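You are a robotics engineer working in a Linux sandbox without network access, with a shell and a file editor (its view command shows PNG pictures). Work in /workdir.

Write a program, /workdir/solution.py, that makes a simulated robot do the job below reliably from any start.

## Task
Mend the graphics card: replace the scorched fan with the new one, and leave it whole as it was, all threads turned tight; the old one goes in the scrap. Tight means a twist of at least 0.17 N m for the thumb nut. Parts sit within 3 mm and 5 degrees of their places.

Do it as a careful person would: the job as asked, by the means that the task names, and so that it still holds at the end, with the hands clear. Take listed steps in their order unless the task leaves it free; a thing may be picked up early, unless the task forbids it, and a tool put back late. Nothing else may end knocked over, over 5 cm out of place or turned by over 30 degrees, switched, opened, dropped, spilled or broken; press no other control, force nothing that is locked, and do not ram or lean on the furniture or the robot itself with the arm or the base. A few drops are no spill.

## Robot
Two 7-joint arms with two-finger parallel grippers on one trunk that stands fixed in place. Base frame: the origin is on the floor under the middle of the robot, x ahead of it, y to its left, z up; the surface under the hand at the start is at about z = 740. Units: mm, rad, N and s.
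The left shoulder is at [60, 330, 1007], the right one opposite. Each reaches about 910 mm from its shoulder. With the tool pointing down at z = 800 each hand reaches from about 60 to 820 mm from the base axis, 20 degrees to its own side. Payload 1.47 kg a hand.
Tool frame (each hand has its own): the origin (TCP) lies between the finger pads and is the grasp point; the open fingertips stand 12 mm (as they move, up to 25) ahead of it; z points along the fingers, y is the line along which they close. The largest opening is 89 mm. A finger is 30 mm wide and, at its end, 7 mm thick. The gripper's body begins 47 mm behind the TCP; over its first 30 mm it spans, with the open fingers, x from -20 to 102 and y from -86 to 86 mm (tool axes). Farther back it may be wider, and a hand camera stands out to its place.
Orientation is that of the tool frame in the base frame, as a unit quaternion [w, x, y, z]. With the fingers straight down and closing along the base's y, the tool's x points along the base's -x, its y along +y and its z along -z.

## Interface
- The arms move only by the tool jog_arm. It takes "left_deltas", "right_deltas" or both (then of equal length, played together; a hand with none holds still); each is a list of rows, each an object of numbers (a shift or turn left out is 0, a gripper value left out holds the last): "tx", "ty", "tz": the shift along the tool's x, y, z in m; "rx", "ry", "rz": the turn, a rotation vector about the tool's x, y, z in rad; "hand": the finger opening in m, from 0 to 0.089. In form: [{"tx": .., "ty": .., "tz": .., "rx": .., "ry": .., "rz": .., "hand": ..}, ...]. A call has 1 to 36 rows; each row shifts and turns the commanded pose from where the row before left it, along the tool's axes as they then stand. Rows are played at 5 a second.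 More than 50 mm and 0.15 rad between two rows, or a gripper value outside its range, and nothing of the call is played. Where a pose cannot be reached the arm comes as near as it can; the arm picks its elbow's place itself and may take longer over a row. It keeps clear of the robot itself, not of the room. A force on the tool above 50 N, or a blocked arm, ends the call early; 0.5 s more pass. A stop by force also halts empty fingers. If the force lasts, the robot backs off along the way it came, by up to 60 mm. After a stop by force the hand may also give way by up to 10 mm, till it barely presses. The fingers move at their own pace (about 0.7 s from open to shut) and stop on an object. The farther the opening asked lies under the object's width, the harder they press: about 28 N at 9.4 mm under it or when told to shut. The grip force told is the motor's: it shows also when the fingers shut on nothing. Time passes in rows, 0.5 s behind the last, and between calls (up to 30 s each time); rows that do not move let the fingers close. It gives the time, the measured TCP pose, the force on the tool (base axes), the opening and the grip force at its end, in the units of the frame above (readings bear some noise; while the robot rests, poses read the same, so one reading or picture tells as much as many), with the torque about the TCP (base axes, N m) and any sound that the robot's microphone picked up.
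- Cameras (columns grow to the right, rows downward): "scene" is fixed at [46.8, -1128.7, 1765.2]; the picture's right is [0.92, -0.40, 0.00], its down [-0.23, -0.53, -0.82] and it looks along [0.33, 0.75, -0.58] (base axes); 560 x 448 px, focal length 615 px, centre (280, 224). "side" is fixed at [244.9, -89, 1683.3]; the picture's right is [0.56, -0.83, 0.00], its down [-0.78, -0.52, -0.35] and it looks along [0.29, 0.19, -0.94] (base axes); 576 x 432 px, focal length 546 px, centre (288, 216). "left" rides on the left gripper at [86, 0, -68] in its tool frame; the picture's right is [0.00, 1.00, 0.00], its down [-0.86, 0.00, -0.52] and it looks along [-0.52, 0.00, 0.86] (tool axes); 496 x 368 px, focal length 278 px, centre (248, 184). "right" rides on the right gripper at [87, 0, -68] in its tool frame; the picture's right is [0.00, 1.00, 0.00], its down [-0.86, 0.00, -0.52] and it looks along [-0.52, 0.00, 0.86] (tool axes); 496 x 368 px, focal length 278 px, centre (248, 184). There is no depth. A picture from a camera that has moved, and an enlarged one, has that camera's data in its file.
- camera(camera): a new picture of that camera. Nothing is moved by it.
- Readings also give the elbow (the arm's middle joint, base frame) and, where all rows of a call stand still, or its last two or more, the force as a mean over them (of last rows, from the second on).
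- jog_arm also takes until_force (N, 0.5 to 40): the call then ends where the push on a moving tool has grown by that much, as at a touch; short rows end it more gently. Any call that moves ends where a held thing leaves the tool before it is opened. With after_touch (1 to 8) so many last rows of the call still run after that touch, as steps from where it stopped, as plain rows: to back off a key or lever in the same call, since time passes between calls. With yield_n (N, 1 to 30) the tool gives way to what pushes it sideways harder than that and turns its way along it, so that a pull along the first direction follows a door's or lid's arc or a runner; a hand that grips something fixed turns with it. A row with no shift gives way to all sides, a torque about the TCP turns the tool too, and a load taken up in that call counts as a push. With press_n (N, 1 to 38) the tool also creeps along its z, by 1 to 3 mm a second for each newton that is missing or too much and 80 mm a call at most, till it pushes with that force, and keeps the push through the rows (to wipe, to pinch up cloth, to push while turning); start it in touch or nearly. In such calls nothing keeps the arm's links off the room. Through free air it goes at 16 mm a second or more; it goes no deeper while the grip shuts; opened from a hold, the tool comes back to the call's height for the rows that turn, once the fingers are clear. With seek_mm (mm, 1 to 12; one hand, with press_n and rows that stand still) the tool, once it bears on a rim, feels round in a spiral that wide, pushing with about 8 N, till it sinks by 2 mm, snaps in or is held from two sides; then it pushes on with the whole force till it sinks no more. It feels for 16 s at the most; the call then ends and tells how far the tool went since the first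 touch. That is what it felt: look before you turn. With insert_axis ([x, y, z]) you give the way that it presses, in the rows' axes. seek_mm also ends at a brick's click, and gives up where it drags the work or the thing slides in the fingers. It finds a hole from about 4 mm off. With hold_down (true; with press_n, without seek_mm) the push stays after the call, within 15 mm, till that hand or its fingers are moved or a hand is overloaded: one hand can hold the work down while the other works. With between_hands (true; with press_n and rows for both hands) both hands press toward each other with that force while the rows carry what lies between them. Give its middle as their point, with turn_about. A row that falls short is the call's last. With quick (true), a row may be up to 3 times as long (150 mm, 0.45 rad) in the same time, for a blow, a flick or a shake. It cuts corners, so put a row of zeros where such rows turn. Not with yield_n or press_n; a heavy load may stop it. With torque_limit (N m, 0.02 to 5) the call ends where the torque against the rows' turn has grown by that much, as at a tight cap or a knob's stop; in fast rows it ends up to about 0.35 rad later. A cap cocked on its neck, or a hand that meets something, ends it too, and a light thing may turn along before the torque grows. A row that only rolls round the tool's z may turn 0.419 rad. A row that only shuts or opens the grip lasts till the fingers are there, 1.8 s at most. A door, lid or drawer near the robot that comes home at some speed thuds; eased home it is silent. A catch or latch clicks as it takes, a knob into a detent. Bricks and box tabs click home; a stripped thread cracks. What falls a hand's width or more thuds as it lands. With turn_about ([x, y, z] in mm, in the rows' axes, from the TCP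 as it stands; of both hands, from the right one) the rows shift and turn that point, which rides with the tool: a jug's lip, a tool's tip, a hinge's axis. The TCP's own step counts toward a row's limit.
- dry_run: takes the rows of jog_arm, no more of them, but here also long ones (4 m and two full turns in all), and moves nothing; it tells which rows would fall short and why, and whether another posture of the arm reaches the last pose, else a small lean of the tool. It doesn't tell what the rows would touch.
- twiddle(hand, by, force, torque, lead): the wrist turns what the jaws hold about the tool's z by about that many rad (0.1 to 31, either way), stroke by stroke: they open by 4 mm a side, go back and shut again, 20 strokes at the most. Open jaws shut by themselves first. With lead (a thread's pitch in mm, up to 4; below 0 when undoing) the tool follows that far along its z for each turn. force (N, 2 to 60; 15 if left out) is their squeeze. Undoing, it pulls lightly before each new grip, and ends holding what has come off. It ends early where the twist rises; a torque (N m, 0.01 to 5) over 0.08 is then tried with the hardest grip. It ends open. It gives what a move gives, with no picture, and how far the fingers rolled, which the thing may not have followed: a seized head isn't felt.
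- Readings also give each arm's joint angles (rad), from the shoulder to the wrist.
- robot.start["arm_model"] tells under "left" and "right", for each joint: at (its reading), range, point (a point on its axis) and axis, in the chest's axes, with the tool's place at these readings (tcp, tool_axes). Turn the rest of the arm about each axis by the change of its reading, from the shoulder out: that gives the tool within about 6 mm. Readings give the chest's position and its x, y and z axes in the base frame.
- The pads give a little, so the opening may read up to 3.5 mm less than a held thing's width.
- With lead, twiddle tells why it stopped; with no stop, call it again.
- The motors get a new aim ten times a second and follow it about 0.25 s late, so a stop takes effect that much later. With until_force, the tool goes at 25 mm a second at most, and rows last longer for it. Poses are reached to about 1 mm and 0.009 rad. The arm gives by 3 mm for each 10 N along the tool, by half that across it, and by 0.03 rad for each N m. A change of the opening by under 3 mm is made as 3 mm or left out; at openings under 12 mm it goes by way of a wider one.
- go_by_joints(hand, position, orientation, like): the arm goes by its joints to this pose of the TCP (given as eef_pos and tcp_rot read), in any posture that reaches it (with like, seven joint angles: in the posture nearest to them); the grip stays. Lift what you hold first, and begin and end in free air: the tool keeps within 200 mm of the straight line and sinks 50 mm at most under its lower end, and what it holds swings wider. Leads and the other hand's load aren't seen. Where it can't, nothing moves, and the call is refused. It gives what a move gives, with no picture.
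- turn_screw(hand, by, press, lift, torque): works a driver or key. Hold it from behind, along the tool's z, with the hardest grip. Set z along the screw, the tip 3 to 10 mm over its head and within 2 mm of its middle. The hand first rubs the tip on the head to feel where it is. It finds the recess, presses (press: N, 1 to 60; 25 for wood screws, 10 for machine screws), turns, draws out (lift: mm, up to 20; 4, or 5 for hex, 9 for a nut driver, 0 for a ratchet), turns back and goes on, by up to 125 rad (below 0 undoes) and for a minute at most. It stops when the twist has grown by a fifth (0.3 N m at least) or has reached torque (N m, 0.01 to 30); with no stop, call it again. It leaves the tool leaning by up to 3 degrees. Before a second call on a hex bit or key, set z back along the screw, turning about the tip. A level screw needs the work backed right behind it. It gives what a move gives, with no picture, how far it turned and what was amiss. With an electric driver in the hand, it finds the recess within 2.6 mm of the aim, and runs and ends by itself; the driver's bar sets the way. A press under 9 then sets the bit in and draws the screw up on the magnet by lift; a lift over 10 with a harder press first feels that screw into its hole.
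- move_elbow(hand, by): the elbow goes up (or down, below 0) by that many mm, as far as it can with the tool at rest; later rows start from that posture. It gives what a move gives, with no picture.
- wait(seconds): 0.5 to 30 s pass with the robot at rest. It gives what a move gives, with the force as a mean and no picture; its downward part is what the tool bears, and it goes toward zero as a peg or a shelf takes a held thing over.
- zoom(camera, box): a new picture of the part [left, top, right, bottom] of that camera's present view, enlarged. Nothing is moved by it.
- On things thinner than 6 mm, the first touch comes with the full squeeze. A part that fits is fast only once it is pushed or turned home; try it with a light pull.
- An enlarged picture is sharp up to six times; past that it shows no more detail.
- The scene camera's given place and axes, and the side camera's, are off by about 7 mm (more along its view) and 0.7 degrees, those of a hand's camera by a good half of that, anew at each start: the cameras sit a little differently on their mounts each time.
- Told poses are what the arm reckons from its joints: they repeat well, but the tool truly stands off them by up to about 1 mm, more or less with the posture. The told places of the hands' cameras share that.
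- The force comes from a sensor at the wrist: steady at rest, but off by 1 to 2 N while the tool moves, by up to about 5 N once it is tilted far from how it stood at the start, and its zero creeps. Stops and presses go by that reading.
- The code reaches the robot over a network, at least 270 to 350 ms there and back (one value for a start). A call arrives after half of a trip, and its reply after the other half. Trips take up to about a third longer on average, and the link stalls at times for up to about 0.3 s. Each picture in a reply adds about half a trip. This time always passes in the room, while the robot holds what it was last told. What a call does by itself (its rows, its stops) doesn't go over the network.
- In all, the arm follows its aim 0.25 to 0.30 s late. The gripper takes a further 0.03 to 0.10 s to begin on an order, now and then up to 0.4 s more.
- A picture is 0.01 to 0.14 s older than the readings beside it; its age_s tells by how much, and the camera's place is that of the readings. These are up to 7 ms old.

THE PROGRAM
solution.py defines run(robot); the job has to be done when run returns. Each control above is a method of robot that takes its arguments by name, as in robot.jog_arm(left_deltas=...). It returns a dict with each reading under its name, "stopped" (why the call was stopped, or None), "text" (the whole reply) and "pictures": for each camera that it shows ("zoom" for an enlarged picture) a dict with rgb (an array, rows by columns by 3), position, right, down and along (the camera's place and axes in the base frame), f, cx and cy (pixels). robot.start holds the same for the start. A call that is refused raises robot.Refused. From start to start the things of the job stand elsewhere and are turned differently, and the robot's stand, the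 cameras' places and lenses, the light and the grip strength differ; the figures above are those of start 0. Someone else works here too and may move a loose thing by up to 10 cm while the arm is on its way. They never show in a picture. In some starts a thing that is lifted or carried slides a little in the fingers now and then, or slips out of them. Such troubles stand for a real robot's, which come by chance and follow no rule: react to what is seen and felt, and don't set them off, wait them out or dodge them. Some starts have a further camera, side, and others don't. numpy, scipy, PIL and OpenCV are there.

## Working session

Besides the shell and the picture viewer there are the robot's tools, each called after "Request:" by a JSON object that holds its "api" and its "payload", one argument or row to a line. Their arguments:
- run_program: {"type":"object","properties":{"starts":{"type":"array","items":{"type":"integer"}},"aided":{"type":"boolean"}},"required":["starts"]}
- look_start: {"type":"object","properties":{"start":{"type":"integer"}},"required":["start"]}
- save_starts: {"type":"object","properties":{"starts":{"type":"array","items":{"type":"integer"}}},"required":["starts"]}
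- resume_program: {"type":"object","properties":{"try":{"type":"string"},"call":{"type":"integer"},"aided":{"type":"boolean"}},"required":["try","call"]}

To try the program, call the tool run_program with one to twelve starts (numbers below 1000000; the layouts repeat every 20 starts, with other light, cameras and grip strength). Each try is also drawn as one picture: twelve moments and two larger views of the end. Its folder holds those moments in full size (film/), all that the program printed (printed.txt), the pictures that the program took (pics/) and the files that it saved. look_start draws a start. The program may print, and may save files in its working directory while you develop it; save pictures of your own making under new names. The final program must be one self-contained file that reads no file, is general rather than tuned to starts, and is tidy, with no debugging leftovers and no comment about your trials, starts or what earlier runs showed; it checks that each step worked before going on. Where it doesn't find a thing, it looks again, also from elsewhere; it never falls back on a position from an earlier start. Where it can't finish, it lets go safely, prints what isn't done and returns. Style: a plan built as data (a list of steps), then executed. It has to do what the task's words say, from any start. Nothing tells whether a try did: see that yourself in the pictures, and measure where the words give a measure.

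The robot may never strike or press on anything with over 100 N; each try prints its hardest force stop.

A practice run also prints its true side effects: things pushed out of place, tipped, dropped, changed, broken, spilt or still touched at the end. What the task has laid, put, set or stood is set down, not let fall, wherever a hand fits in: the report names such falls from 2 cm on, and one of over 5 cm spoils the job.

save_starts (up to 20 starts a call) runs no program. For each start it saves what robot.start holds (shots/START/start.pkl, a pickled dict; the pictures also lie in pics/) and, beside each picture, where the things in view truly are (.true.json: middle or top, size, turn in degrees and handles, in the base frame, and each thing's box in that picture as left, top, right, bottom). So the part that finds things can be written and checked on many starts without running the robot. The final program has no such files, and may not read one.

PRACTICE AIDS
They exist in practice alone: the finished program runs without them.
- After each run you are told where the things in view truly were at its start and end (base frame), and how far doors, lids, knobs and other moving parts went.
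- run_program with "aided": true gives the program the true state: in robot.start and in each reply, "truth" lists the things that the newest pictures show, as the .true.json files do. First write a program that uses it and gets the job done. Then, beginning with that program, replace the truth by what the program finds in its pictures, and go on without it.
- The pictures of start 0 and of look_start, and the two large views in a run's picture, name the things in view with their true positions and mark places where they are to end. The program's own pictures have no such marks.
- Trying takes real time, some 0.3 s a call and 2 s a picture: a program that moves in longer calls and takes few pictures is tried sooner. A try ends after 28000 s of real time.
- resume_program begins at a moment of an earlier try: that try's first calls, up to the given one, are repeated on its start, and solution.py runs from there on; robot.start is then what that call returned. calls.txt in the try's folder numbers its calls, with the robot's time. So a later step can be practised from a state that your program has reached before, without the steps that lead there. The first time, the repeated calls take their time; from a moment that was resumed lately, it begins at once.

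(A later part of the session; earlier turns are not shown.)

```bash
cd /workdir/dev && sed -n 1,420p p6_job.py
```

```text
# ---------------------------------------------------------------- the job

TABLE = 740.0
HOME, INWARD = (520, 260), (480, -60)
OVERVIEWS = [HOME, (620, 140), (490, -10)]
FURTHER_OVERVIEWS = [(600, -130), (400, 100), (410, 330), (640, 330)]
CLOSE_LOOKS = [(-100, 55, 150), (-25, 0, 150), (-100, -55, 150)]
CALIBRATION_VIEWS = [(-0.3, 230, -10), (-1.6, 150, 20), (-0.3, 112, 35), (1.0, 150, 20)]    # heading, height, back
PITCHES = np.arange(0.0, 0.46, 0.05)
STEEPEST = 0.96     # the most the hand can lean over the table
PROBES = [(0, 0), (1, 0), (-1, 0), (0, 1), (0, -1), (1, 1), (-1, -1), (1, -1), (-1, 1), (2, 0), (-2, 0), (0, 2), (0, -2)]
STROKE = 0.415      # the fingers may turn a nut this far each way before they meet the shroud's grip
FREE_STROKES = 42   # so many strokes leave a nut short of the shroud
TIGHT, FIRM = 0.2, 0.24     # N m: the least twist that will do, and the twist to stop at
PUSH = 4.0          # a push this deep presses the card on the table, so that it does not turn along
TIGHTEN, UNDO = 1, -1
HAND_BODY = np.vstack([box_corners((-25, 40, 105), (-88, -44, 0, 44, 88), (-42,)),
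                       box_corners((-60,), (-40, 0, 40), (-110, -150, -190))])


class Part:
    """A part of the card. `place` is 'card', 'table', 'hand', 'tray' or 'lost'."""

    def __init__(self, name, kind, seat, place):
        self.name, self.kind, self.seat, self.place = name, kind, seat, place
        self.at = None


class Job:
    def __init__(self, robot):
        self.arm = Arm(robot)
        self.table, self.mount = TABLE, np.zeros(6)
        self.chance = np.random.default_rng(0)
        self.wood = self.room = self.free = self.card = self.tray = self.held = self.hold = None
        self.parts = {part.name: part for part in (
            Part('near nut', NUT, moved(0, -STUD_AT, NUT_SEAT), 'card'),
            Part('far nut', NUT, moved(0, STUD_AT, NUT_SEAT), 'card'),
            Part('shroud', SHROUD, moved(0, 0, SHROUD_SEAT), 'card'),
            Part('old fan', OLD_FAN, None, 'card'),
            Part('new fan', NEW_FAN, None, 'lost'))}

    def on_card(self, name):
        return self.parts[name].place == 'card'

    def seat_of(self, part):
        return self.card @ part.seat

    # ------------------------------------------------------------ moving about

    def rise(self):
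        """Goes straight up till the fingertips, and what they hold, are higher than the card."""
        below = TIP + 5
        if self.held:
            underside = apply(self.arm.aim @ self.hold, self.held.kind.edges.points * (1, 1, 0))
            below = max(TIP, self.arm.aim[2, 3] - underside[:, 2].min())
        height = self.table + CARD_TOP + 5 + below
        if self.arm.aim[2, 3] < height - 1:
            self.arm.glide(raised(self.arm.aim, height - self.arm.aim[2, 3]), 10)
        return height

    def travel(self, goal):
        """Goes up, across and down; a nut, which would roll if it fell, is carried slowly."""
        height = self.rise()
        above = raised(goal, max(0.0, height - goal[2, 3]))
        if self.held and self.held.kind is NUT:
            self.arm.glide(above, 14)
        else:
            self.arm.fly(above, floor=height - 3)
        if goal[2, 3] < height - 1:
            self.arm.glide(goal, 10)

    def unease(self, tool):
        """Zero where the hand has room and reach to spare, more where it has not."""
        return max(0.0, 20 - self.room.clearance(tool)) + 2 * max(0.0, 20 - self.arm.spare_reach(tool))

    def crowding(self, tool, kind):
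        """How deep the hand, opened for a part, would be in the table or in the card."""
        sides = (kind.opening / 2, kind.opening / 2 + 10)
        fingers = box_corners((-16, 0, 16), (*sides, *np.negative(sides)), (TIP,))
        points = apply(np.linalg.inv(self.card) @ tool, np.vstack([fingers, HAND_BODY]))
        points[:, :2] = abs(points[:, :2])
        solids = ((np.inf, np.inf, 0), (110, 56, NUT_SEAT if self.on_card('shroud') else 38), (12, 56, CARD_TOP))
        return sum(max(0.0, (solid - points).min(1).max()) for solid in solids)

    @staticmethod
    def grasp(kind, at, heading, pitch=0.0):
        """The tool's pose for holding a part."""
        behind = np.clip(30 * pitch, -8.0, 8.0)
        z = kind.tips + (15 - abs(behind)) * math.sin(abs(pitch))
        return at @ pointing(0, 0, z, heading - yaw_of(at), pitch) @ moved(behind, 0, -TIP)

    @staticmethod
    def across(at):
        """The heading at which the fingers close along the card or the shroud."""
        return wrapped(yaw_of(at) + math.pi / 2)

    def best_heading(self, kind, at, pitch=0.0):
        """The easiest way to turn the hand for a part, and what it costs."""
        away = math.atan2(at[1, 3] - self.arm.shoulder[1], at[0, 3] - self.arm.shoulder[0]) + 0.1
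        headings = away + np.arange(-2.0, 1.9, 0.2) if kind.round else [self.across(at)]
        tools = {heading: self.grasp(kind, at, heading, pitch) for heading in headings}
        beside_card = at[2, 3] < self.table + 2
        return min((self.unease(tool) + 4 * abs(heading - away) + 10 * beside_card * self.crowding(tool, kind), heading)
                   for heading, tool in tools.items())[::-1]

    def best_pitch(self, kind, *places):
        """The least lean of the hand with which it gets to a part in all these places."""
        return min(PITCHES, key=lambda pitch: 40 * pitch + sum(self.best_heading(kind, at, pitch)[1] for at in places))

    # ------------------------------------------------------------ looking

    def view(self):
        picture = self.arm.call('camera', camera='left')['pictures']['left']
        if self.wood is None:
            self.wood = wood_colour(np.asarray(picture['rgb'], np.float32))
        return View(picture, self.arm.at, self.arm.width, self.wood, self.mount)

    def close_view(self, whole, point, size):
        """An enlarged picture of size mm round a point."""
        middle = whole.project(point) + 0.5
        half = whole.f * size / 2 / np.linalg.norm(point - whole.camera()[:3, 3])
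        box = [int(round(v)) for v in (*(middle - half), *(middle + half))]
        picture = self.arm.call('zoom', camera='left', box=box)['pictures']['zoom']
        return View(picture, self.arm.at, self.arm.width, self.wood, self.mount)

    def view_from(self, tool, up, back):
        """Looks from above a working pose and a little back from it, so that the camera sees it steeply."""
        heading = yaw_of(tool)
        self.travel(shifted(tool, (-back * math.cos(heading), -back * math.sin(heading), up)))
        if self.held:
            self.check_width(self.held)
        return self.view()

    def overview(self, x, y):
        return pointing(x, y, self.table + 320, 0.0, 0.5)

    def look_at(self, at, offset):
        """A pose for looking at a place; the hand swings round that, or shifts inward, to gain room and reach."""
        inward = np.array([*(np.mean(OVERVIEWS, axis=0) - at[:2, 3]), 0.0])

        def tool(swing, share):
            return shifted(moved(*at[:2, 3], self.table, (0, swing, 0)) @ pointing(*offset, 0.0, 0.5), share * inward)

        return tool(*min(itertools.product(np.arange(-0.2, 0.55, 0.1), np.arange(0, 1, 0.04)),
                         key=lambda way: self.unease(tool(*way)) + 10 * abs(way[0]) + 30 * way[1]))

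    def views_from(self, tools):
        self.rise()
        if self.arm.width > 1:
            self.arm.set_opening(0)
        return [self.view_from(tool, 0, 0) for tool in tools]

    def past_held(self, view):
        """The view without what the held part covers."""
        top = self.held.kind.edges.points * (1.03, 1.03, 1)
        view.hide(apply(self.arm.at @ self.hold, np.vstack([top, top * (1, 1, 0)])))
        return view

    def spot_card(self, views):
        look, height = (SHROUD_LOOK, SHROUD_SEAT) if self.on_card('shroud') else (BARE_CARD_LOOK, 0.0)
        last = level(*np.mean(OVERVIEWS, axis=0), 0.0, -math.pi / 2) if self.card is None else self.card
        at, score = match(look, views, self.table + height, -distance_from(last) / 1500, yaw_of(last))
        LOG('spot card', np.round(at[:2, 3]), round(math.degrees(yaw_of(at))), round(score, 2))
        if score < 0.6:
            return False
        self.card = raised(at, -height)
        if self.parts['old fan'].seat is None:
            brown = from_above(views, self.table + FAN_SEAT + 10)['brown'].sum(0)
            scorched = max((-FAN_AT, FAN_AT), key=lambda x: brown[cells_of(disc(34, x), self.card)].mean())
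            self.parts['old fan'].seat = self.parts['new fan'].seat = moved(scorched, 0, FAN_SEAT)
        return True

    def spot_tray(self, views):
        at, score = match(TRAY_LOOK, views, self.table)
        LOG('spot tray', np.round(at[:2, 3]), round(math.degrees(yaw_of(at))), round(score, 2))
        if score > 0.6:
            self.tray = at
        return score > 0.6

    def survey(self):
        """Looks over the table for the card, the tray and bare wood; from more places if one is missing."""
        views = []
        for places in (OVERVIEWS, FURTHER_OVERVIEWS):
            views += self.views_from([self.overview(*place) for place in places])
            if self.spot_card(views) and self.spot_tray(views):
                covered = [self.free & cells_of(part.kind.footprint(25), part.at)
                           for part in self.parts.values() if part.place == 'table']
                self.free = np.any([bare_wood(views, self.table)] + covered, axis=0)
                return
        raise Setback('the card or the tray is nowhere to be seen')

    def look_alikes(self, part):
        """The corners of each thing that could be taken for a part."""
        if part.kind is NEW_FAN:
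            yield apply(self.card @ level(0, 0, 0, math.pi) @ part.seat, rings(18, 9, 21))
        for other in self.parts.values() if part.kind is NUT else ():
            if other is not part and other.place in ('card', 'table'):
                at = other.at if other.place == 'table' else self.seat_of(other)
                if other.kind is NUT:
                    yield apply(at, rings(14, 0, 17))
                elif other.kind is SHROUD:
                    yield apply(at, box_corners((-8, 8), (-22, 22), (20, 37)))

    def views_for(self, part, tools):
        """Views without the things that could be taken for a part."""
        views = self.views_from(tools)
        for view, thing in itertools.product(views, self.look_alikes(part)):
            view.hide(thing)
        return views

    def floor_under(self, at):
        """The height of the shroud, the tray's floor or the table, whichever a nut seen there lies on."""
        if at[2, 3] > self.table + 24:
            return self.table + NUT_SEAT
        return self.table + TRAY_FLOOR * (abs(between(self.tray, at)[0][:2]).max() < 60)

    def inspect(self, part, near):
        """Looks closely from three sides how a part lies near a place; gives its pose, if it is there."""
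        kind = part.kind
        for _ in range(2):
            views = self.views_for(part, [self.look_at(near, offset) for offset in CLOSE_LOOKS])
            bias = -2.0 * self.room.off_table - distance_from(near) / 500
            guesses = [match(kind.look, views, self.table + z, bias, yaw_of(near)) for z in (0, 16, 32, 48)]
            guess, score = max(guesses, key=lambda found: found[1])
            LOG('inspect guess', part.name, np.round(guess[:3, 3]), round(score, 2), round(apart(guess, near)))
            if score < 0.55 or apart(guess, near) < max(kind.size) / 2:
                break
            near = guess
        if kind is NUT:
            at, strength = nut_in_space(views, guess, self.table, self.floor_under(guess))
            LOG('inspect', part.name, np.round(guess[:3, 3]), np.round(apply(at, NUT_MIDDLE), 1), round(math.degrees(tilt_of(at)), 1), round(strength), round(max(g[1] for g in guesses), 2))
            return at if strength > 170 else None
        at, score = match_in_space(kind.look, views, guess, self.table)
        flat = fit(kind.close_edges, views, guesses[0][0], kind.freedom(FLAT), 6)
        top = level(*apply(at, (0, 0, kind.look.height)), yaw_of(at))
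        leaning = [top @ moved(turn=(tilt * math.cos(way), tilt * math.sin(way), 0)) @ moved(z=-kind.look.height)
                   for tilt in ((0.25, 0.6) if kind.round else ()) for way in np.arange(0, 6.2, 0.785)]
        askew = best_fit(kind.close_edges, views, [at, upright(at), guess] + leaning, kind.freedom(LOOSE), 6)
        LOG('inspect', part.name, np.round(guess[:3, 3]), np.round(at[:3, 3], 1), round(math.degrees(tilt_of(at)), 1), round(score, 2), 'flat', round(flat.support, 2), flat.count, 'askew', np.round(askew.pose[:3, 3], 1), round(math.degrees(tilt_of(askew.pose)), 1), round(askew.support, 2), askew.count)
        found = flat if flat.count > 0.9 * askew.count else askew
        return found.pose if score > 0.4 and found.support > 0.3 else None

    def find(self, part):
        """Looks for a part where it was last, then wherever the table shows something like it."""
        views, ruled_out = [], self.room.off_table.copy()
        last = level(*np.mean(OVERVIEWS, axis=0), 0.0) if part.at is None else part.at
        far = np.maximum(0.0, distance_from(last) - 200) / 600
        for places in ([] if part.at is None else [None]) + [OVERVIEWS, FURTHER_OVERVIEWS, [], []]:
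            near = last
            if places is not None:
                views += self.views_for(part, [self.overview(*place) for place in places])
                near, score = max((match(part.kind.look, views, self.table + z, -2.0 * ruled_out - far, yaw_of(last))
                                   for z in (0, 40)), key=lambda found: found[1])
                LOG('find', part.name, np.round(near[:3, 3]), round(score, 2))
                if score < 0.3:
                    continue
                ruled_out |= cells_of(disc(30), near)
            at = self.inspect(part, near)
            if at is not None:
                return at
        raise Setback(f'the {part.name} is nowhere to be seen')

    def card_edges(self):
        if self.on_card('shroud'):
            return placed(SHROUD_EDGES, moved(z=SHROUD_SEAT))
        there = BARE_FAN_EDGES if self.on_card('new fan') else HUB_EDGES if self.on_card('old fan') else STUB_EDGES
        seat = self.parts['old fan'].seat
        return joined(placed(there, seat), placed(BARE_FAN_EDGES, level(0, 0, 0, math.pi) @ seat))

    @staticmethod
    def measure(what, shape, view, guesses, freedom, reach):
        found = best_fit(shape, [view], guesses, freedom, reach)
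        LOG('measure', what, np.round(found.pose[:3, 3], 2), round(math.degrees(yaw_of(found.pose)), 2), 'd', np.round(found.pose[:3, 3] - guesses[0][:3, 3], 2), round(found.support, 2), found.count)
        if found.support < 0.5 or found.count < 12:
            raise Setback(f'the {what} is not where it was')
        return found.pose

    def measure_card(self, view):
        guesses = [self.card @ moved(x) for x in (0, -7, 7)]
        self.card = self.measure('card', self.card_edges(), view, guesses, FLAT, 6)

    def measure_part(self, part, view, guess, reach):
        return self.measure(part.name, part.kind.edges, view, [guess], part.kind.freedom(FLAT), reach)

    def measure_hold(self, view):
        """Finds how the held part lies in the fingers now."""
        kind, guess = self.held.kind, self.arm.at @ self.hold
        if kind is NUT:
            view = self.close_view(view, apply(guess, (0, 0, 9)), 50)
        found = best_fit(kind.close_edges, [view], [raised(guess, z) for z in (0, -4, -8, 3)], kind.freedom(LEVEL), 4)
        LOG('in hand', self.held.name, 'level', np.round((np.linalg.inv(self.arm.at) @ found.pose)[:3, 3], 2), np.round(found.pose[:3, 3] - guess[:3, 3], 2), round(found.support, 2), found.count)
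        if kind is not NUT:
            tilted = fit(kind.close_edges, [view], found.pose, kind.freedom(LOOSE), 4)
            LOG('in hand', self.held.name, 'loose', np.round((np.linalg.inv(self.arm.at) @ tilted.pose)[:3, 3], 2), np.round(np.degrees(between(guess, tilted.pose)[1]), 1), round(tilted.support, 2), tilted.count)
            found = tilted if tilted.count > 1.08 * found.count else found
        if found.support < 0.5 or tilt_of(found.pose) > 0.2:
            raise Setback(f'the {self.held.name} slid in the fingers')
        self.hold = np.linalg.inv(self.arm.at) @ found.pose

    # ------------------------------------------------------------ handling

    def grips(self, part):
        least, most = part.kind.width
        return least < self.arm.width < most

    def check_width(self, part):
        if not self.grips(part):
            raise Setback(f'the {part.name} is not in the fingers')

    def reach_down(self, tool, what):
        self.arm.glide(raised(tool, 24), 12)
        if self.arm.feel(tool, 4, 4) and self.arm.at[2, 3] > tool[2, 3] + 2.5:
            raise Setback(f'the fingers met something on the way to the {what}')

    def take(self, part, at, tool):
        self.reach_down(tool, part.name)
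        self.close_on(part, at)

    def close_on(self, part, at):
        """Closes the fingers on a part, and notes how it lies in them."""
        self.arm.set_opening(0)
        self.check_width(part)
        self.held, self.hold, part.place = part, np.linalg.inv(self.arm.at) @ at, 'hand'
        LOG('hold', part.name, np.round(self.hold[:3, 3], 2), self.arm.width)

    def pick_up(self, part, bound_for):
        """Takes a part from the table, with a lean of the hand that also suits the place it is bound for."""
        pitch = self.best_pitch(part.kind, part.at, bound_for)
        heading = self.best_heading(part.kind, part.at, pitch)[0]
        self.rise()
        self.arm.set_opening(part.kind.opening)
        view = self.view_from(self.grasp(part.kind, part.at, heading, pitch), 70, 30)
        part.place = 'lost'
        part.at = self.measure_part(part, view, part.at, 10)
        heading = heading if part.kind.round else self.across(part.at)
        self.take(part, part.at, self.grasp(part.kind, part.at, heading, pitch))

    def lift_off(self, by, else_left):
        """Draws the held part straight up; if it is caught, it is put back and left."""
        start = self.arm.aim
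        caught = self.arm.feel(raised(start, by), 2.5, 6)
        self.check_width(self.held)
        if caught:
            self.arm.feel(start, 2.5)
            raise Setback(f'the {self.let_go(else_left).name} does not come off')

    def tool_for(self, at, heading=None):
        """The tool's pose that brings the held part to a pose; a round part is turned to suit the hand."""
        tool = at @ np.linalg.inv(self.hold)
        if not self.held.kind.round:
            return tool
        if heading is None:
            heading = self.best_heading(self.held.kind, at, math.pi - tilt_of(tool))[0]
        return at @ level(0, 0, 0, heading - yaw_of(tool)) @ np.linalg.inv(self.hold)

    def let_go(self, place):
        part, self.held = self.held, None
        part.at, part.place = upright(self.arm.at @ self.hold), place
        self.arm.set_opening(part.kind.opening)
        return part

    def set_down(self, tool, place):
        """Carries the held part over a pose, lowers it till it stands, and lets go."""
        self.travel(raised(tool, self.rise() - tool[2, 3]))
        self.arm.feel(raised(tool, 15), 5, 4)
        self.check_width(self.held)
        touched = self.arm.feel(raised(tool, -12), 1.5)
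        if touched and self.arm.at[2, 3] > tool[2, 3] + 4:
            touched = self.arm.feel(raised(tool, -12), 1.2)
        LOG('set down', self.held.name, np.round(tool[:2, 3]), touched, round(self.arm.at[2, 3] - tool[2, 3], 2))
        self.check_width(self.held)
        if not touched or self.arm.at[2, 3] > tool[2, 3] + 12:
            self.free &= ~cells_of(disc(50), tool)
            raise Setback(f'the {self.held.name} did not come to stand')
        self.let_go(place)

    def free_spot(self, kind, near, keep_clear=False, pitch=0.0):
        """The nearest place on bare table where a part can be laid and taken up again."""
        free = self.free & ~cells_of(oblong(225, 130), self.card) & ~cells_of(oblong(135, 135), self.tray) & ~np.array(keep_clear)
        for part in self.parts.values():
            if part.place == 'table':
                free &= ~cells_of(part.kind.footprint(), part.at)
        best = (np.inf, None)
        headings = np.arange(-1.6, 1.65, 0.2) if not kind.round else (0.0, 0.4, 0.8) if pitch > 0.1 else (-0.3,)
        for margin in (18, 8):
            for heading in headings:
                shape = stencil(kind.footprint(margin), heading - math.pi / 2, 75).astype(np.float32)
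                fits = cv2.filter2D(free.astype(np.float32), -1, shape, borderType=cv2.BORDER_CONSTANT) > shape.sum() - 0.5
                spots = GRID[::4, ::4][fits[::4, ::4]]
                costs = np.linalg.norm(spots - near[:2, 3], axis=1) + np.maximum(0, self.room.front + 80 - spots[:, 0])
                costs += 10 * (18 - margin) + (0 if kind.round else 30 * abs(heading - self.across(self.card)))
                for index in np.argsort(costs):
                    if costs[index] >= best[0]:
                        break
                    at = level(*spots[index], self.table, heading - math.pi / 2)
                    tool = self.grasp(kind, at, heading, pitch)
                    cost = costs[index] + 10 * self.unease(tool) + 30 * self.crowding(tool, kind)
                    if cost < best[0]:
                        best = cost, at
        if best[1] is None:
            raise Setback('there is no room on the table')
        return best[1]

    def park(self, keep_clear=False):
        """Sets the held part down on bare table."""
        part = self.held
        if part.kind is NUT and tilt_of(self.arm.aim @ self.hold) > 0.3:
            self.turn_over()
            return
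        spot = self.free_spot(part.kind, self.arm.aim, keep_clear, pitch=math.asin(self.hold[0, 2]))
        self.set_down(self.tool_for(spot), 'table')
        part.at[2, 3] = self.table

    @staticmethod
    def righting(hold):
        """The least tilt to which the hand's lean can bring a nut so held, and that lean."""
        return min((tilt_of(pointing(0, 0, 0, 0, pitch) @ hold), pitch) for pitch in np.linspace(0.01, STEEPEST, 12))

    def turn_over(self):
        """Sets a tilted nut down with the hand leaning, so that it comes upright or nearer to that."""
```

```bash
cd /workdir/dev && sed -n 420,840p p6_job.py
```

```text
        """Sets a tilted nut down with the hand leaning, so that it comes upright or nearer to that."""
        pitch = self.righting(self.hold)[1]
        spot = self.free_spot(NUT, self.arm.aim, pitch=pitch)
        tool = pointing(0, 0, 0, self.across(spot), pitch)
        tool = shifted(tool, apply(spot, NUT_MIDDLE) - apply(tool @ self.hold, NUT_MIDDLE))
        tool = raised(tool, max(0.0, self.table - apply(tool, (-15, 0, TIP))[2]))
        LOG('turn over', np.round(np.degrees(self.righting(self.hold))), np.round(spot[:2, 3]), round(self.across(spot), 1))
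        height = self.rise()
        self.arm.fly(pointing(*tool[:2, 3], height + 10, yaw_of(tool)), floor=height - 3)
        self.arm.glide(raised(tool, height + 10 - tool[2, 3]))
        self.set_down(tool, 'lost')

    def aim_at_seat(self, part):
        """Looks at the held part and at its place on the card; gives the tool's pose that joins them."""
        fitting = part.kind.fitting
        tool = self.tool_for(self.seat_of(part), self.across(self.card) + STROKE if part.kind is NUT else None)
        view = self.view_from(tool, fitting.up, fitting.back)
        self.measure_hold(view)
        self.measure_card(self.past_held(view))
        seat = self.seat_of(part)
        if fitting.pin:
            seat = level(*seat[:3, 3], yaw_of(tool))
            close = self.close_view(view, apply(seat, (0, 0, 7)), 40)
            seat = self.measure(f'pin for the {part.name}', fitting.pin, close, [seat], part.kind.freedom(FLAT), 3)
        return self.tool_for(raised(seat, fitting.rest), yaw_of(tool))

    def probe(self, part, tool, offsets):
        """Lowers the held part at each of these offsets in turn; tells whether it went over its pin."""
        fitting = part.kind.fitting
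        hover = fitting.depth + 3
        self.arm.glide(raised(tool, self.arm.aim[2, 3] - tool[2, 3]), 12)
        for x, y in offsets:
            goal = shifted(tool, fitting.spacing * apply(level(0, 0, 0, yaw_of(tool)), (x, y, 0)))
            self.arm.glide(raised(goal, hover), 6)
            self.check_width(part)
            touched = self.arm.feel(raised(goal, -3), fitting.pace)
            short = self.arm.at[2, 3] - goal[2, 3]
            LOG('probe', part.name, (x, y), touched, round(short, 2), np.round(self.arm.at[:2, 3] - goal[:2, 3], 2), self.arm.reply['left_wrist_force'])
            self.check_width(part)
            if not touched:
                raise Setback(f'there is nothing under the {part.name}')
            if short < 0.3 * fitting.depth:
                return True
            hover = max(hover, short + 3)
            self.arm.glide(raised(self.arm.aim, hover - short), 4)
        return False

    def put_on_card(self, part):
        self.pick_up(part, self.seat_of(part))
        if not any(self.probe(part, self.aim_at_seat(part), PROBES[:count]) for count in (1, 5, len(PROBES))):
            raise Setback(f'the {part.name} does not go on')
        self.let_go('card')

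    def lies_in_seat(self, part):
        """Looks whether the new fan or the shroud lies flat in its place on the card."""
        pitch = self.best_pitch(part.kind, self.seat_of(part))
        part.place = 'card'
        view = self.view_from(self.grasp(part.kind, self.seat_of(part), self.across(self.card), pitch), 60, 25)
        try:
            self.measure_card(view)
            shape = SHROUD_EDGES if part.kind is SHROUD else BARE_FAN_EDGES
            at = self.measure(part.name, shape, view, [self.seat_of(part)], part.kind.freedom(LOOSE), 4)
        except Setback:
            return False
        LOG('seat', part.name, np.round(between(self.seat_of(part), at)[0], 2), round(math.degrees(tilt_of(at)), 2))
        return np.linalg.norm(between(self.seat_of(part), at)[0]) < 2.5 and tilt_of(at) < 0.06

    def touch_top(self, at):
        """How far above the card's top the shut fingertips meet something there."""
        tool = pointing(at[0, 3], at[1, 3], self.table + CARD_TOP + TIP, self.across(self.card))
        self.travel(raised(tool, 15))
        self.arm.set_opening(0)
        if not self.arm.feel(raised(tool, -12), 1.0):
            raise Setback('the fingertips met nothing')
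        LOG('touch', round(self.arm.at[2, 3] - tool[2, 3], 2), self.arm.reply['left_wrist_force'])
        return self.arm.at[2, 3] - tool[2, 3]

    # ------------------------------------------------------------ threads

    def round_nut(self, stud, way):
        """The tool's pose with the fingers round a nut on its stud, at the start of a stroke."""
        height = self.table + NUT_SEAT + TIP + (6.5 if way == TIGHTEN else 8.5)
        return pointing(stud[0, 3], stud[1, 3], height, self.across(self.card) + way * STROKE)

    def go_to_nut(self, nut, way):
        """Looks where a nut stands on the card, and brings the open fingers down round it."""
        self.rise()
        self.arm.set_opening(30)
        view = self.view_from(self.grasp(NUT, self.seat_of(nut), self.across(self.card)), 35, 38)
        self.measure_card(view)
        stud = self.measure_part(nut, view, self.seat_of(nut), 4)
        self.reach_down(self.round_nut(stud, way), nut.name)
        return stud

    @staticmethod
    def stroke(way, push=0.0):
        """Rows that grip the nut, push by that many mm and turn it, and rows that let go and turn back."""
        down, up = ([{'tz': push / 1000}], [{'tz': -push / 1000}]) if push else ([], [])
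        return ([grip_row(0)] + down + [{'rz': way * STROKE}] * 2 + [{}],
                [grip_row(30)] + up + [{'rz': -way * STROKE}] * 2 + [{}])

    def spin(self, way, strokes, push=0.0):
        forth, back = self.stroke(way, push)
        at_once = 36 // len(forth + back)
        for done in range(0, strokes, at_once):
            if self.arm.play((forth + back) * min(at_once, strokes - done)):
                raise Setback('the fingers were stopped at the nut')

    def on_thread(self, nut, way):
        """Makes one stroke and pulls lightly; if the thread does not hold the nut, the fingers keep it."""
        forth, back = self.stroke(way)
        self.arm.play(forth + [{}] * 3)
        self.check_width(nut)
        self.arm.play([{}] * 3)
        before = self.arm.lift_force()
        self.arm.play([{'tz': -0.002}, {}, {}, {}, {}])
        pull = before - self.arm.lift_force()
        LOG('pull', round(pull, 2), self.arm.width, np.round(self.arm.at[:3, 3] - self.arm.aim[:3, 3], 2), 'grip', self.arm.reply['left_finger_force'])
        self.arm.play([{'tz': 0.002}] + (back if pull > 1.4 else []))
        return pull > 1.4

    def take_from_stud(self, nut, stud):
        self.held, nut.place = nut, 'hand'
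        self.hold = np.linalg.inv(self.arm.at) @ raised(stud, THREAD_TOP - NUT_SEAT)
        self.lift_off(13, 'card')

    def put_on_stud(self, nut):
        self.put_on_card(nut)
        stud = level(*nut.at[:2, 3], self.table + NUT_SEAT)
        self.arm.glide(self.round_nut(stud, TIGHTEN), 4)
        return stud

    def spin_on(self, nut, stud):
        """Turns a nut till the thread takes it, and on till it is nearly down."""
        for done in (7, 14, 21):
            self.spin(TIGHTEN, 6, 0.6)
            if self.on_thread(nut, TIGHTEN):
                self.spin(TIGHTEN, FREE_STROKES - done, 0.6)
                return
            self.arm.play(self.stroke(TIGHTEN)[1])
        self.arm.set_opening(0)
        self.take_from_stud(nut, stud)
        raise Setback(f'the {nut.name} does not take the thread')

    def turn_tight(self, nut, stud):
        """One stroke in small steps, reading the twist after each; tells whether it rose to TIGHT."""
        self.arm.set_opening(30)
        self.arm.glide(self.round_nut(stud, TIGHTEN), 4)
        idle = self.arm.twist()
        self.arm.play([grip_row(0), {}, {'tz': PUSH / 1000}])
        self.check_width(nut)
        twists, most = [0.0, 0.0], 0.0
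        while len(twists) < 20 and most < FIRM:
            self.arm.play([{'rz': STROKE / 9}])
            twists.append(self.arm.twist() - idle)
            most = max(most, np.mean(twists[-3:]))
        LOG('twists', np.round(twists[2:], 2), self.arm.reply['left_wrist_force'], self.arm.width)
        self.arm.play([grip_row(30), {'tz': -PUSH / 1000}, {}])
        return most >= TIGHT

    def run_down(self, nut):
        """Turns a nut on, watching the twist; tells whether a dozen strokes made it tight."""
        stud = self.go_to_nut(nut, TIGHTEN)
        forth, back = self.stroke(TIGHTEN, PUSH)
        for _ in range(12):
            stopped = self.arm.play(forth, torque_limit=0.1)
            self.check_width(nut)
            if not stopped:
                self.arm.play(back)
            elif self.turn_tight(nut, stud):
                LOG('ran down', _)
                return True
            else:
                self.arm.glide(self.round_nut(stud, TIGHTEN), 4)
        return False

    # ------------------------------------------------------------ the steps

    def get_ready(self):
        start = pose_in(self.arm.reply, 'right')
        rows = rows_between(start, shifted(start, np.array([380, -330, self.table + 310]) - start[:3, 3]), 40)
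        if self.arm.call('jog_arm', right_deltas=rows)['stopped']:
            raise Setback('the right arm was stopped')
        self.arm.set_opening(0)
        # The shoulder changes its posture with the hand well inward, where the elbow stays clear of the wall.
        self.arm.fly(self.overview(*INWARD), branch=1 if self.arm.joints[1] > 0 else -1)
        self.arm.fly(self.overview(*INWARD))

    def map_room(self):
        self.survey()
        self.room = Room(self.free, self.table)

    def draw_card_nearer(self):
        """Slides the card by the shroud's grip, if the hand has too little reach or room at its nuts."""
        def unease(card):
            return max(self.unease(pointing(*apply(card, (0, y, CARD_TOP + TIP)), self.across(card) + swing))
                       for y in (-STUD_AT, STUD_AT) for swing in (-STROKE, STROKE))

        def cost(shift):
            swept = np.any([cells_of(oblong(226, 124), shifted(self.card, share * shift)) for share in (0.5, 1)], axis=0)
            blocked = swept & ~self.free & ~cells_of(oblong(260, 160), self.card)
            return np.linalg.norm(shift) + 5 * unease(shifted(self.card, shift)) + blocked.sum()

        LOG('card unease', round(unease(self.card), 1))
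        if unease(self.card) < 12:
            return
        shift = min((length * np.array([math.cos(angle), math.sin(angle), 0.0])
                     for length in range(10, 160, 10) for angle in np.arange(1.6, 4.7, 0.3)), key=cost)
        shroud = self.parts['shroud']
        pitch = min(0.35, self.best_pitch(SHROUD, self.seat_of(shroud)))
        self.rise()
        self.arm.set_opening(48)
        view = self.view_from(self.grasp(SHROUD, self.seat_of(shroud), self.across(self.card), pitch), 120, 10)
        if not self.spot_card([view]):
            raise Setback('the card is not where it was')
        tool = self.grasp(SHROUD, raised(self.seat_of(shroud), 2), self.across(self.card), pitch)
        self.reach_down(tool, shroud.name)
        self.arm.set_opening(0)
        self.check_width(shroud)
        LOG('drag', np.round(shift), pitch)
        self.arm.feel(shifted(tool, shift), 4, 12)
        self.card = shifted(self.card, (*(self.arm.aim - tool)[:2, 3], 0.0))
        self.arm.set_opening(SHROUD.opening)
        if unease(self.card) > 36:
            raise Setback('the card is out of reach')

    def calibrate(self):
        """Finds the hand camera's true place from views of the shroud, and the table's height by touch."""
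        views = self.views_from([pointing(*self.card[:2, 3], self.table + height, heading) @ moved(-back)
                                 for heading, height, back in CALIBRATION_VIEWS])
        if not self.spot_card(views):
            raise Setback('the card is not where it was')
        for touched in (False, True):
            found = fit(self.card_edges(), views, self.card, FLAT, 12, (5, 5, 8, 3, 3, 3))
            LOG('calib', np.round(found.mount, 2), np.round(found.pose[:3, 3], 2), round(found.support, 2))
            if found.support < 0.55:
                raise Setback('the views of the card do not agree')
            self.card = found.pose
            if not touched:
                higher = self.touch_top(self.card)
                if abs(higher) > 8:
                    raise Setback("the fingertips missed the shroud's grip")
                self.card, self.table = raised(self.card, higher), self.table + higher
        self.mount = found.mount

    def take_off_nut(self, name):
        nut = self.parts[name]
        if nut.place != 'card':
            return
        self.draw_card_nearer()
        for_shroud = cells_of(SHROUD.footprint(6), self.free_spot(SHROUD, self.card))
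        stud = self.go_to_nut(nut, UNDO)
        self.spin(UNDO, 2, PUSH)
        if self.on_thread(nut, UNDO):
            self.spin(UNDO, 47)
            for _ in range(8):
                if not self.on_thread(nut, UNDO):
                    break
                self.spin(UNDO, 2)
            else:
                raise Setback(f'the {name} does not come loose')
        self.take_from_stud(nut, stud)
        self.park(for_shroud)

    def take_off_shroud(self):
        shroud = self.parts['shroud']
        if shroud.place != 'card':
            return
        self.draw_card_nearer()
        self.rise()
        self.arm.set_opening(SHROUD.opening)
        self.measure_card(self.view_from(self.grasp(SHROUD, self.seat_of(shroud), self.across(self.card)), 60, 20))
        self.take(shroud, self.seat_of(shroud), self.grasp(SHROUD, self.seat_of(shroud), self.across(self.card)))
        self.lift_off(36, 'card')
        self.park()

    def take_off_fan(self, fan, bound_for):
        pitch = self.best_pitch(fan.kind, self.seat_of(fan), bound_for)
        heading = self.best_heading(fan.kind, self.seat_of(fan), pitch)[0]
        self.rise()
        self.arm.set_opening(fan.kind.opening)
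        self.measure_card(self.view_from(self.grasp(fan.kind, raised(self.card, FAN_SEAT), self.across(self.card), pitch), 70, 20))
        tool = self.grasp(fan.kind, self.seat_of(fan), heading, pitch)
        self.travel(raised(tool, 36))
        self.take(fan, self.seat_of(fan), tool)
        self.lift_off(14, 'card')

    def look_into_tray(self):
        """Tells whether the scorched fan lies in the tray."""
        views = self.views_from([self.look_at(self.tray, (-70, 0, 170))])
        if not self.spot_tray(views):
            raise Setback('the tray is not where it was')
        at, score = match(SCRAPPED_FAN_LOOK, views, self.table + TRAY_FLOOR)
        LOG('fan in tray', np.round(between(self.tray, at)[0]), round(score, 2))
        return score > 0.5 and abs(between(self.tray, at)[0][:2]).max() < 20

    def scrap_old_fan(self):
        fan = self.parts['old fan']
        if fan.place != 'tray':
            self.look_into_tray()
            (self.take_off_fan if fan.place == 'card' else self.pick_up)(fan, self.tray)
            self.set_down(self.tool_for(raised(self.tray, TRAY_FLOOR)), 'tray')
        if not self.look_into_tray():
            fan.place = 'lost'
            raise Setback('the scorched fan does not lie in the tray')

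    def fit_part(self, name):
        part = self.parts[name]
        if part.place != 'card':
            self.put_on_card(part)
        if not self.lies_in_seat(part):
            part.place = 'lost'
            raise Setback(f'the {name} does not lie in its place')

    def refit_nut(self, name):
        nut = self.parts[name]
        self.draw_card_nearer()
        if nut.place != 'card':
            self.spin_on(nut, self.put_on_stud(nut))
        if not any(self.run_down(nut) for _ in range(5)):
            raise Setback(f'the {name} does not get tight')
        stud = self.go_to_nut(nut, TIGHTEN)
        if not self.turn_tight(nut, stud):
            raise Setback(f'the {name} does not stay tight')
        if abs(self.touch_top(stud)) > 1.5:
            raise Setback(f'the {name} is not down on the shroud')

    def withdraw(self):
        self.travel(self.overview(*HOME))

    # ------------------------------------------------------------ when something went wrong

    def empty_hand(self):
        self.arm.play([{}])
        if self.held and not self.grips(self.held):
            part, self.held = self.held, None
            part.at, part.place = upright(self.arm.at @ self.hold), 'lost'
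        if self.held:
            self.park()
        else:
            self.arm.set_opening(min(self.arm.width + 6, 89))
        self.rise()

    def ways_to_take(self, part):
        """Tool poses for taking a part that lies askew, each with what speaks against it."""
        kind, at = part.kind, part.at
        if kind is not NUT:
            for heading in np.arange(0, math.tau, 0.3) if kind.round else [self.across(at)]:
                for pitch in (0.0, 0.2, 0.4) if kind.round else (0.0, 0.2, 0.4, -0.2, -0.4):
                    tool = self.grasp(kind, at, heading, pitch)
                    yield 20 * (math.pi - tilt_of(tool)) + (10 if kind.round else 45) * abs(pitch), tool
            return
        middle, floor = apply(at, NUT_MIDDLE), self.floor_under(at)
        for heading in math.atan2(at[1, 2], at[0, 2]) + np.arange(24) * math.tau / 24:
            for pitch, aside in ((0.0, 2), (-0.26, 2), (0.0, 9), (0.0, -9)):
                tool = pointing(*middle, heading, pitch) @ moved(aside, 0, 5 - TIP)
                tool = raised(tool, max(0.0, floor + 1 - apply(tool, (15, 0, TIP))[2]))
                yield 40 * self.righting(np.linalg.inv(tool) @ at)[0] + abs(aside - 2) - 20 * pitch, tool

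    def take_up(self, part):
        """Takes a part that lies askew, or on something, and lays it on the table. No two tries are quite alike."""
        def cost(way):
            drawback, tool = way
            return (drawback + self.unease(tool) + 10 * self.crowding(tool, part.kind)
                    + abs(yaw_of(tool)) + self.chance.uniform(0, 8))

        tool = min(self.ways_to_take(part), key=cost)[1]
        LOG('take up', np.round(tool[:3, 3]), np.round(np.degrees([yaw_of(tool), math.pi - tilt_of(tool)])), round(self.unease(tool)), round(self.crowding(tool, part.kind), 1))
        self.arm.set_opening(part.kind.opening + 6)
        self.travel(tool @ moved(z=-45))
        if self.arm.feel(tool, 3, 3):
            self.arm.glide(self.arm.aim @ moved(z=-1))
        self.close_on(part, part.at)
        self.lift_off(30, 'lost')
        self.park()

    def set_right(self, part):
        """Finds a lost part, and lays it on the table till it is seen to lie flat there, or in its place."""
        for _ in range(6):
            part.place = 'lost'
            at = part.at = self.find(part)
            if tilt_of(at) < 0.05 and abs(at[2, 3] - self.table) < 2:
                part.place = 'table'
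                return
            if part.kind is OLD_FAN and tilt_of(at) < 0.08 and abs(between(self.tray, at)[0]).max() < 20:
                part.place = 'tray'
                return
            near_seat = part.name in ('new fan', 'shroud') and np.linalg.norm(between(self.seat_of(part), at)[0]) < 8
            if near_seat and self.lies_in_seat(part):
                return
            part.place = 'lost'
            self.take_up(part)
        raise Setback(f'the {part.name} does not come to lie flat')

    def find_lost_parts(self):
        for part in self.parts.values():
            if part.place == 'lost' and self.room:
                self.set_right(part)

    def recover(self):
        """Empties the hand, sets right what fell or was moved, and looks over the table again."""
        self.empty_hand()
        self.find_lost_parts()
        self.survey()

    def give_up(self):
        """Lowers what is held till it rests on something, lets go and takes the hand away."""
        if self.held and self.grips(self.held):
            self.arm.feel(raised(self.arm.aim, self.table + TIP - self.arm.aim[2, 3]), 3)
            self.let_go('lost')
        self.empty_hand()
        self.withdraw()
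```

```bash
cd /workdir/dev && cat dbg.py gym.py gym2.py t7.py dd.py ed.py; cat ../gl.sh ../lg.sh ../lv.sh; ls /workdir/runs | tail -20
```

```text
# ---------------------------------------------------------------- development logging
import pickle
_LINES = []
_STATE = {'n': 0, 't': 0.0}
def LOG(*a):
    _LINES.append(f"   [{_STATE['n']} {_STATE['t']:.0f}s] " + ' '.join(str(x) for x in a))
_call = Arm.call
_VIEWS = []
def _logged(self, control, **k):
    r0 = _call(self, control, **k)
    r = {**self.reply, 'stopped': None, **r0}
    _STATE['n'] += 1; _STATE['t'] = r['time_s']
    rows = k.get('left_deltas', [])
    opts = {a: b for a, b in k.items() if a in ('until_force', 'torque_limit', 'by', 'torque')}
    _, ax = self.forward(self.joints)
    house = r['left_elbow'][1] + 130 * ax[1]
    extra = [l for l in r['text'].split('\n') if l and not l.startswith(('left', 'right', 'chest', 'time_s', 'hardest', 'stops so', 'stopped', 'truth', 'picture'))]
    _LINES.append(f"{_STATE['n']} {r['time_s']:.1f} {control} {len(rows)} {opts} p={r['left_eef_pos']} h={math.degrees(yaw_of(self.at)):.1f} w={r['left_grip_width']} f={r['left_wrist_force']} house={house:.0f} {(r['stopped'] or '')[:90]} {' '.join(extra)[:200] if control not in ('camera', 'zoom') else ''}")
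    if control in ('camera', 'zoom') and r.get('truth'):
        _LINES.append('      truth ' + '; '.join(f"{t['name'].split()[-1][:4] if t['name'][:4]!='scor' else 'old'} {' '.join('%.0f'%v for v in t.get('centre', t.get('top')))} y{t.get('yaw'):.0f} t{t.get('tilt', '')}" for t in r['truth'] if t['name'] in ('thumb nut', 'graphics card', 'fan', 'scorched fan', 'fan shroud', 'scrap tray')))
    job = _JOBS[-1] if _JOBS else None
    if job is not None and getattr(job, 'held', None) and r0.get('truth'):
        name = {'old fan': 'scorched fan', 'new fan': 'fan', 'shroud': 'fan shroud'}.get(job.held.name, 'thumb nut')
        half = {'fan shroud': 18, 'thumb nut': 8}.get(name, 10.3)
        guess = apply(self.at @ job.hold, (0, 0, half))
        ts = [t for t in r0['truth'] if t['name'] == name]
        if ts:
            t = min(ts, key=lambda t: np.linalg.norm(t['centre'] - guess))
            _LINES.append(f"      held {job.held.name} off {np.round((t['centre'] - guess) @ self.at[:3, :3], 1)} tilt {t.get('tilt')} yaw {wrapped(t['yaw'] - math.degrees(yaw_of(self.at)), 360):.0f}")
    return r0
Arm.call = _logged
_vinit = View.__init__
def _vlog(self, picture, tool, opening, wood, mount):
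    _vinit(self, picture, tool, opening, wood, mount)
    _VIEWS.append(dict(n=_STATE['n'], picture=dict(picture, rgb=cv2.imencode('.png', np.asarray(picture['rgb']))[1]), tool=tool, opening=opening, wood=wood, mount=mount))
    self.n = _STATE['n']
View.__init__ = _vlog
_FITS = []
_fit = fit
def fit(shape, views, pose, freedom, reach=6.0, mount_freedom=None):
    f = _fit(shape, views, pose, freedom, reach, mount_freedom)
    _FITS.append(dict(n=[v.n for v in views], shape=tuple(shape), guess=pose, freedom=freedom, reach=reach, result=tuple(f)))
    return f
_JOBS = []
_STATES = {}
_jinit = Job.__init__
def _jlog(self, robot):
    _jinit(self, robot); _JOBS.append(self)
Job.__init__ = _jlog
def _snapshot(job):
    d = {k: v for k, v in job.__dict__.items() if k not in ('robot', 'arm', 'parts', 'held', 'room', 'last_view')}
    d['parts'] = {n: {k: v for k, v in p.__dict__.items() if k != 'kind'} for n, p in job.parts.items()}
    d['room'] = job.room and job.room.__dict__
    d['aim'] = job.arm.aim
    return pickle.dumps(d)
def _wrap(i, step):
    def action(job, *a):
        _STATES.setdefault(_STATE['n'], (i, _snapshot(job)))
        return step.action(job, *a)
    return step._replace(action=action)
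PLAN[:] = [_wrap(i, s) for i, s in enumerate(PLAN)]
_run = run
def run(robot):
    try:
        _run(robot)
    except Exception:
        import traceback; LOG(traceback.format_exc()); print(traceback.format_exc()[-900:])
    finally:
        open('log.txt', 'w').write('\n'.join(_LINES) + '\n')
        import zlib
        open('dump.bin', 'wb').write(zlib.compress(pickle.dumps(dict(views=_VIEWS, fits=_FITS, states=_STATES)), 1))


# ---------------------------------------------------------------- drop practice
_G = {'rng': None, 'left': 6, 'busy': False}
_play, _fly = Arm.play, Arm.fly
def _maybe_drop(arm, rows):
    job = _JOBS[-1]
    if _G['rng'] is None:
        _G['rng'] = np.random.default_rng(int(np.asarray(arm.robot.start['pictures']['left']['rgb'], np.int64).sum()) + SEED)
    if _G['busy'] or not job.held or not _G['left'] or not job.grips(job.held): return
    length = sum(np.linalg.norm(step_of(r)[:3, 3]) for r in rows)
    if length < 3 or _G['rng'].random() > min(0.3, 0.003 * length + 0.02) * WEIGHT.get(job.held.name.split()[-1], 1): return
    k = _G['rng'].integers(len(rows))
    rows = [dict(r) for r in rows[:k + 3]]
    rows[k]['hand'] = (arm.width + 10) / 1000
    _G['busy'] = True; _G['left'] -= 1
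    try:
        _play(arm, rows + [{}], until_force=4) if rows[0].get('tz', 0) > 0.0005 and length < 60 else _play(arm, rows + [{}])
        _play(arm, [grip_row(0), {}])
    finally: _G['busy'] = False
    r = arm.call('camera', camera='scene'); r2 = arm.call('camera', camera='left')
    name = {'old fan': 'scorched fan', 'new fan': 'fan', 'shroud': 'fan shroud'}.get(job.held.name, 'thumb nut')
    ts = [t for t in r.get('truth', []) + r2.get('truth', []) if t['name'] == name]
    here = (arm.at @ job.hold)[:3, 3]
    t = min(ts, key=lambda t: np.linalg.norm(t['centre'][:2] - here[:2])) if ts else {}
    LOG('DROP', job.held.name, 'from', np.round(here), 'card', np.round(between(job.card, moved(*here))[0]), 'to', t.get('centre'), 'tilt', t.get('tilt'), 'width', arm.width)
    if arm.width < 3: raise Setback('dropped')
    raise Setback('dropped and caught')
def _gplay(self, rows, **o):
    _maybe_drop(self, rows)
    return _play(self, rows, **o)
def _gfly(self, goal, floor=None, branch=1):
    _maybe_drop(self, rows_between(self.aim, goal, 35))
    return _fly(self, goal, floor, branch)
Arm.play, Arm.fly = _gplay, _gfly
ATTEMPTS = 8


# ---------------------------------------------------------------- drop practice
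_G = {'rng': None}
def _truth(arm, part, here):
    r = arm.call('camera', camera='scene'); r2 = arm.call('camera', camera='left')
    name = {'old fan': 'scorched fan', 'new fan': 'fan', 'shroud': 'fan shroud'}.get(part.name, 'thumb nut')
    ts = [t for t in r.get('truth', []) + r2.get('truth', []) if t['name'] == name]
    job = _JOBS[-1]
    other = {'near nut': job.card @ moved(0, STUD_AT, 54), 'far nut': job.card @ moved(0, -STUD_AT, 54), 'new fan': job.card @ moved(-part.seat[0, 3], 0, 38)}.get(part.name)
    if other is not None: ts = [t for t in ts if np.linalg.norm(t['centre'] - other[:3, 3]) > 9]
    t = min(ts, key=lambda t: np.linalg.norm(t['centre'][:2] - here[:2])) if ts else {}
    return t.get('centre'), t.get('tilt'), t and np.round(between(job.card, moved(*t['centre']))[0])
def _drop_once(job, name, done):
    part, arm = job.parts[name], job.arm
    if _G['rng'] is None:
        _G['rng'] = np.random.default_rng(int(np.asarray(arm.robot.start['pictures']['left']['rgb'], np.int64).sum()) + SEED)
    rng = _G['rng']
    if done:
        LOG('RECOVERED', part.place, np.round(part.at[:3, 3]), *_truth(arm, part, part.at[:3, 3])); done.clear()
        return
    if part.place == 'card':
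        if part.kind is SHROUD: job.take_off_shroud()
        else: job.take_off_fan(part, job.card); job.park()
    job.pick_up(part, job.seat_of(part))
    job.rise()
    fitting = NEW_FAN.fitting if name == 'old fan' else part.kind.fitting
    tool = job.tool_for(job.seat_of(part), job.across(job.card) + STROKE if part.kind is NUT else None)
    heading = yaw_of(tool)
    way = [arm.aim, shifted(tool, (-fitting.back * math.cos(heading), -fitting.back * math.sin(heading), fitting.up)), raised(tool, fitting.up), raised(tool, fitting.depth + 8)]
    leg = rng.choice(3, p=(0.65, 0.2, 0.15))
    for k in range(leg): arm.glide(way[k + 1], 25)
    rows = rows_between(arm.aim, way[leg + 1], 14 if part.kind is NUT else 25)
    k = int(len(rows) * rng.random() ** 0.6)
    rows = [dict(r) for r in rows[:k + 3]]
    rows[k]['hand'] = (arm.width + 8) / 1000
    arm.play(rows + [{}]); arm.play([grip_row(0), {}])
    here = (arm.at @ job.hold)[:3, 3]
    LOG('DROP', name, 'from', np.round(between(job.card, moved(*here))[0]), 'to', *_truth(arm, part, here))
    done.append(1)
    raise Setback('dropped')
_upto = {'near nut': 7, 'far nut': 8, 'shroud': 9, 'new fan': 10}[PART]
PLAN[:] = PLAN[:_upto] + [Step('drop', _drop_once, (PART, [])) for _ in range(COUNT)]
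if PART == 'shroud': PLAN[9:9] = []
from dd import *
import glob
def job_from(run, upto=10**9):
    V,F,S=dump(run)
    n=max(k for k in S if k<=upto); d=pickle.loads(S[n][1])
    st=pickle.load(open(glob.glob('/workdir/shots/*/start.pkl')[0],'rb'))
    class R: start=st
    j=Job(R)
    for k,v in d.items():
        if k=='parts':
            for n,p in v.items(): j.parts[n].__dict__.update(p)
        elif k=='room': j.room=Room.__new__(Room); j.room.__dict__.update(v)
        elif k=='aim': j.arm.aim=v
        else: setattr(j,k,v)
    return j,V,F
if __name__=='__main__':
    j,V,F=job_from('046_start122')
    j.parts['shroud'].place='hand'
    at=j.free_spot(SHROUD,moved(514,156,880),pitch=0.0); print(at[:3,3],math.degrees(j.across(at)))
import sys,zlib,pickle,importlib.util
from data import *
from build import source
LOG=lambda *a: None
exec(source())
np.set_printoptions(precision=2,suppress=True,linewidth=200)
def dump(run):
    d=pickle.loads(zlib.decompress(open(f'/workdir/runs/{run}/dump.bin','rb').read()))
    V={}
    for v in d['views']:
        p=dict(v['picture'],rgb=cv2.imdecode(v['picture']['rgb'],1))
        V[v['n']]=View(p,v['tool'],v['opening'],v['wood'],v['mount']); V[v['n']].opening=v['opening']
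    return V,d['fits'],d['states']
def draw(v,items,sc=1,reach=2.5,box=None):
    im=cv2.resize(v.rgb*np.float32([140,120,90]),None,fx=sc,fy=sc,interpolation=cv2.INTER_CUBIC)
    m=cv2.resize(v.clear,(im.shape[1],im.shape[0]),interpolation=cv2.INTER_NEAREST)
    im[m==0]+=np.float32([0,0,25])
    for shape,pose in items:
        s=placed(Edges(*shape),pose); seen,hit,px,n=v.search(s,reach)
        for p,q,a,h in zip(v.project(s.points),px,seen,hit):
            if a: cv2.circle(im,tuple(np.int32(np.round((p+.5)*sc-.5))),1,(0,255,0),-1)
            if h: cv2.circle(im,tuple(np.int32(np.round((q+.5)*sc-.5))),1 if sc>1 else 0,(255,0,255),-1)
    if box:
        c=(v.project(placed(Edges(*items[0][0]),items[0][1]).points.mean(0))*sc).astype(int)
        im=np.pad(im,((box,box),(box,box),(0,0)))
        c=np.clip(c,0,[im.shape[1]-2*box,im.shape[0]-2*box])
        im=im[c[1]:c[1]+2*box,c[0]:c[0]+2*box]
    return np.ascontiguousarray(im)
if __name__=='__main__':
    # dd.py run cols scale n n n ...
    V,F,S=dump(sys.argv[1]); sc=float(sys.argv[3])
    ns=[int(x) for x in sys.argv[4:]] or sorted(V)
    if ns[0]<0: ns=sorted(V)[ns[0]:]
    ims=[]
    for n in ns:
        im=draw(V[n],[(f['shape'],f['result'][0]) for f in F if f['n']==[n]],sc)
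        cv2.putText(im,str(n),(4,16),0,.6,(255,255,0),2); ims.append(im)
    save(ims,int(sys.argv[2])); print('states',{n:s[0] for n,s in S.items()})
def sub(f,a,b,n=1):
    s=open(f).read(); assert s.count(a)>=1,(f,a); open(f,'w').write(s.replace(a,b) if n==0 else s.replace(a,b,n))
#!/bin/bash
# gl.sh run [maxlines]: gym log
for d in /workdir/runs/$1*; do echo "== $(basename $d)"; /workdir/lg.sh $(basename $d) "DROP|RECOV|SETBACK|inspect|take up|turn over|set down" ${3:-125} | grep -v "SETBACK dropped" | sed -n '/DROP/,$p' | sed 's/ [0-9]*s\]/]/; s/near nut //; s/\. / /g; s/\.\]/]/g; s/\.0\b//g' | head -${2:-30}; done
#!/bin/bash
# lg.sh run [pattern] : LOG lines without truth
grep -v "^[0-9]" /workdir/runs/$1/log.txt | grep -v -E "^      (truth|held)" | grep -E "${2:-.}" | sed 's/^ *//; s/  */ /g' | cut -c1-${3:-150}
#!/bin/bash
# lv.sh run from to [width]: calls and logs between two call numbers
awk -v a=$2 -v b=$3 '/^[0-9]/{n=$1} n>=a&&n<=b' /workdir/runs/$1/log.txt | grep -v "^      truth" | sed 's/  */ /g; s/ house=[0-9]*//; s/jog_arm/jog/; s/go_by_joints 0 {}/fly/; s/camera 0 {}.*/cam/; s/(left hand): the //; s/until_force/uf/' | cut -c1-${4:-140}
044_start119
045_start116
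045_start117
045_start118
045_start119
045_start120
045_start121
046_start116
046_start117
046_start121
046_start122
046_start123
047_start122
047_start124
047_start125
047_start126
047_start127
047_start128
047_start129
047_start130
```

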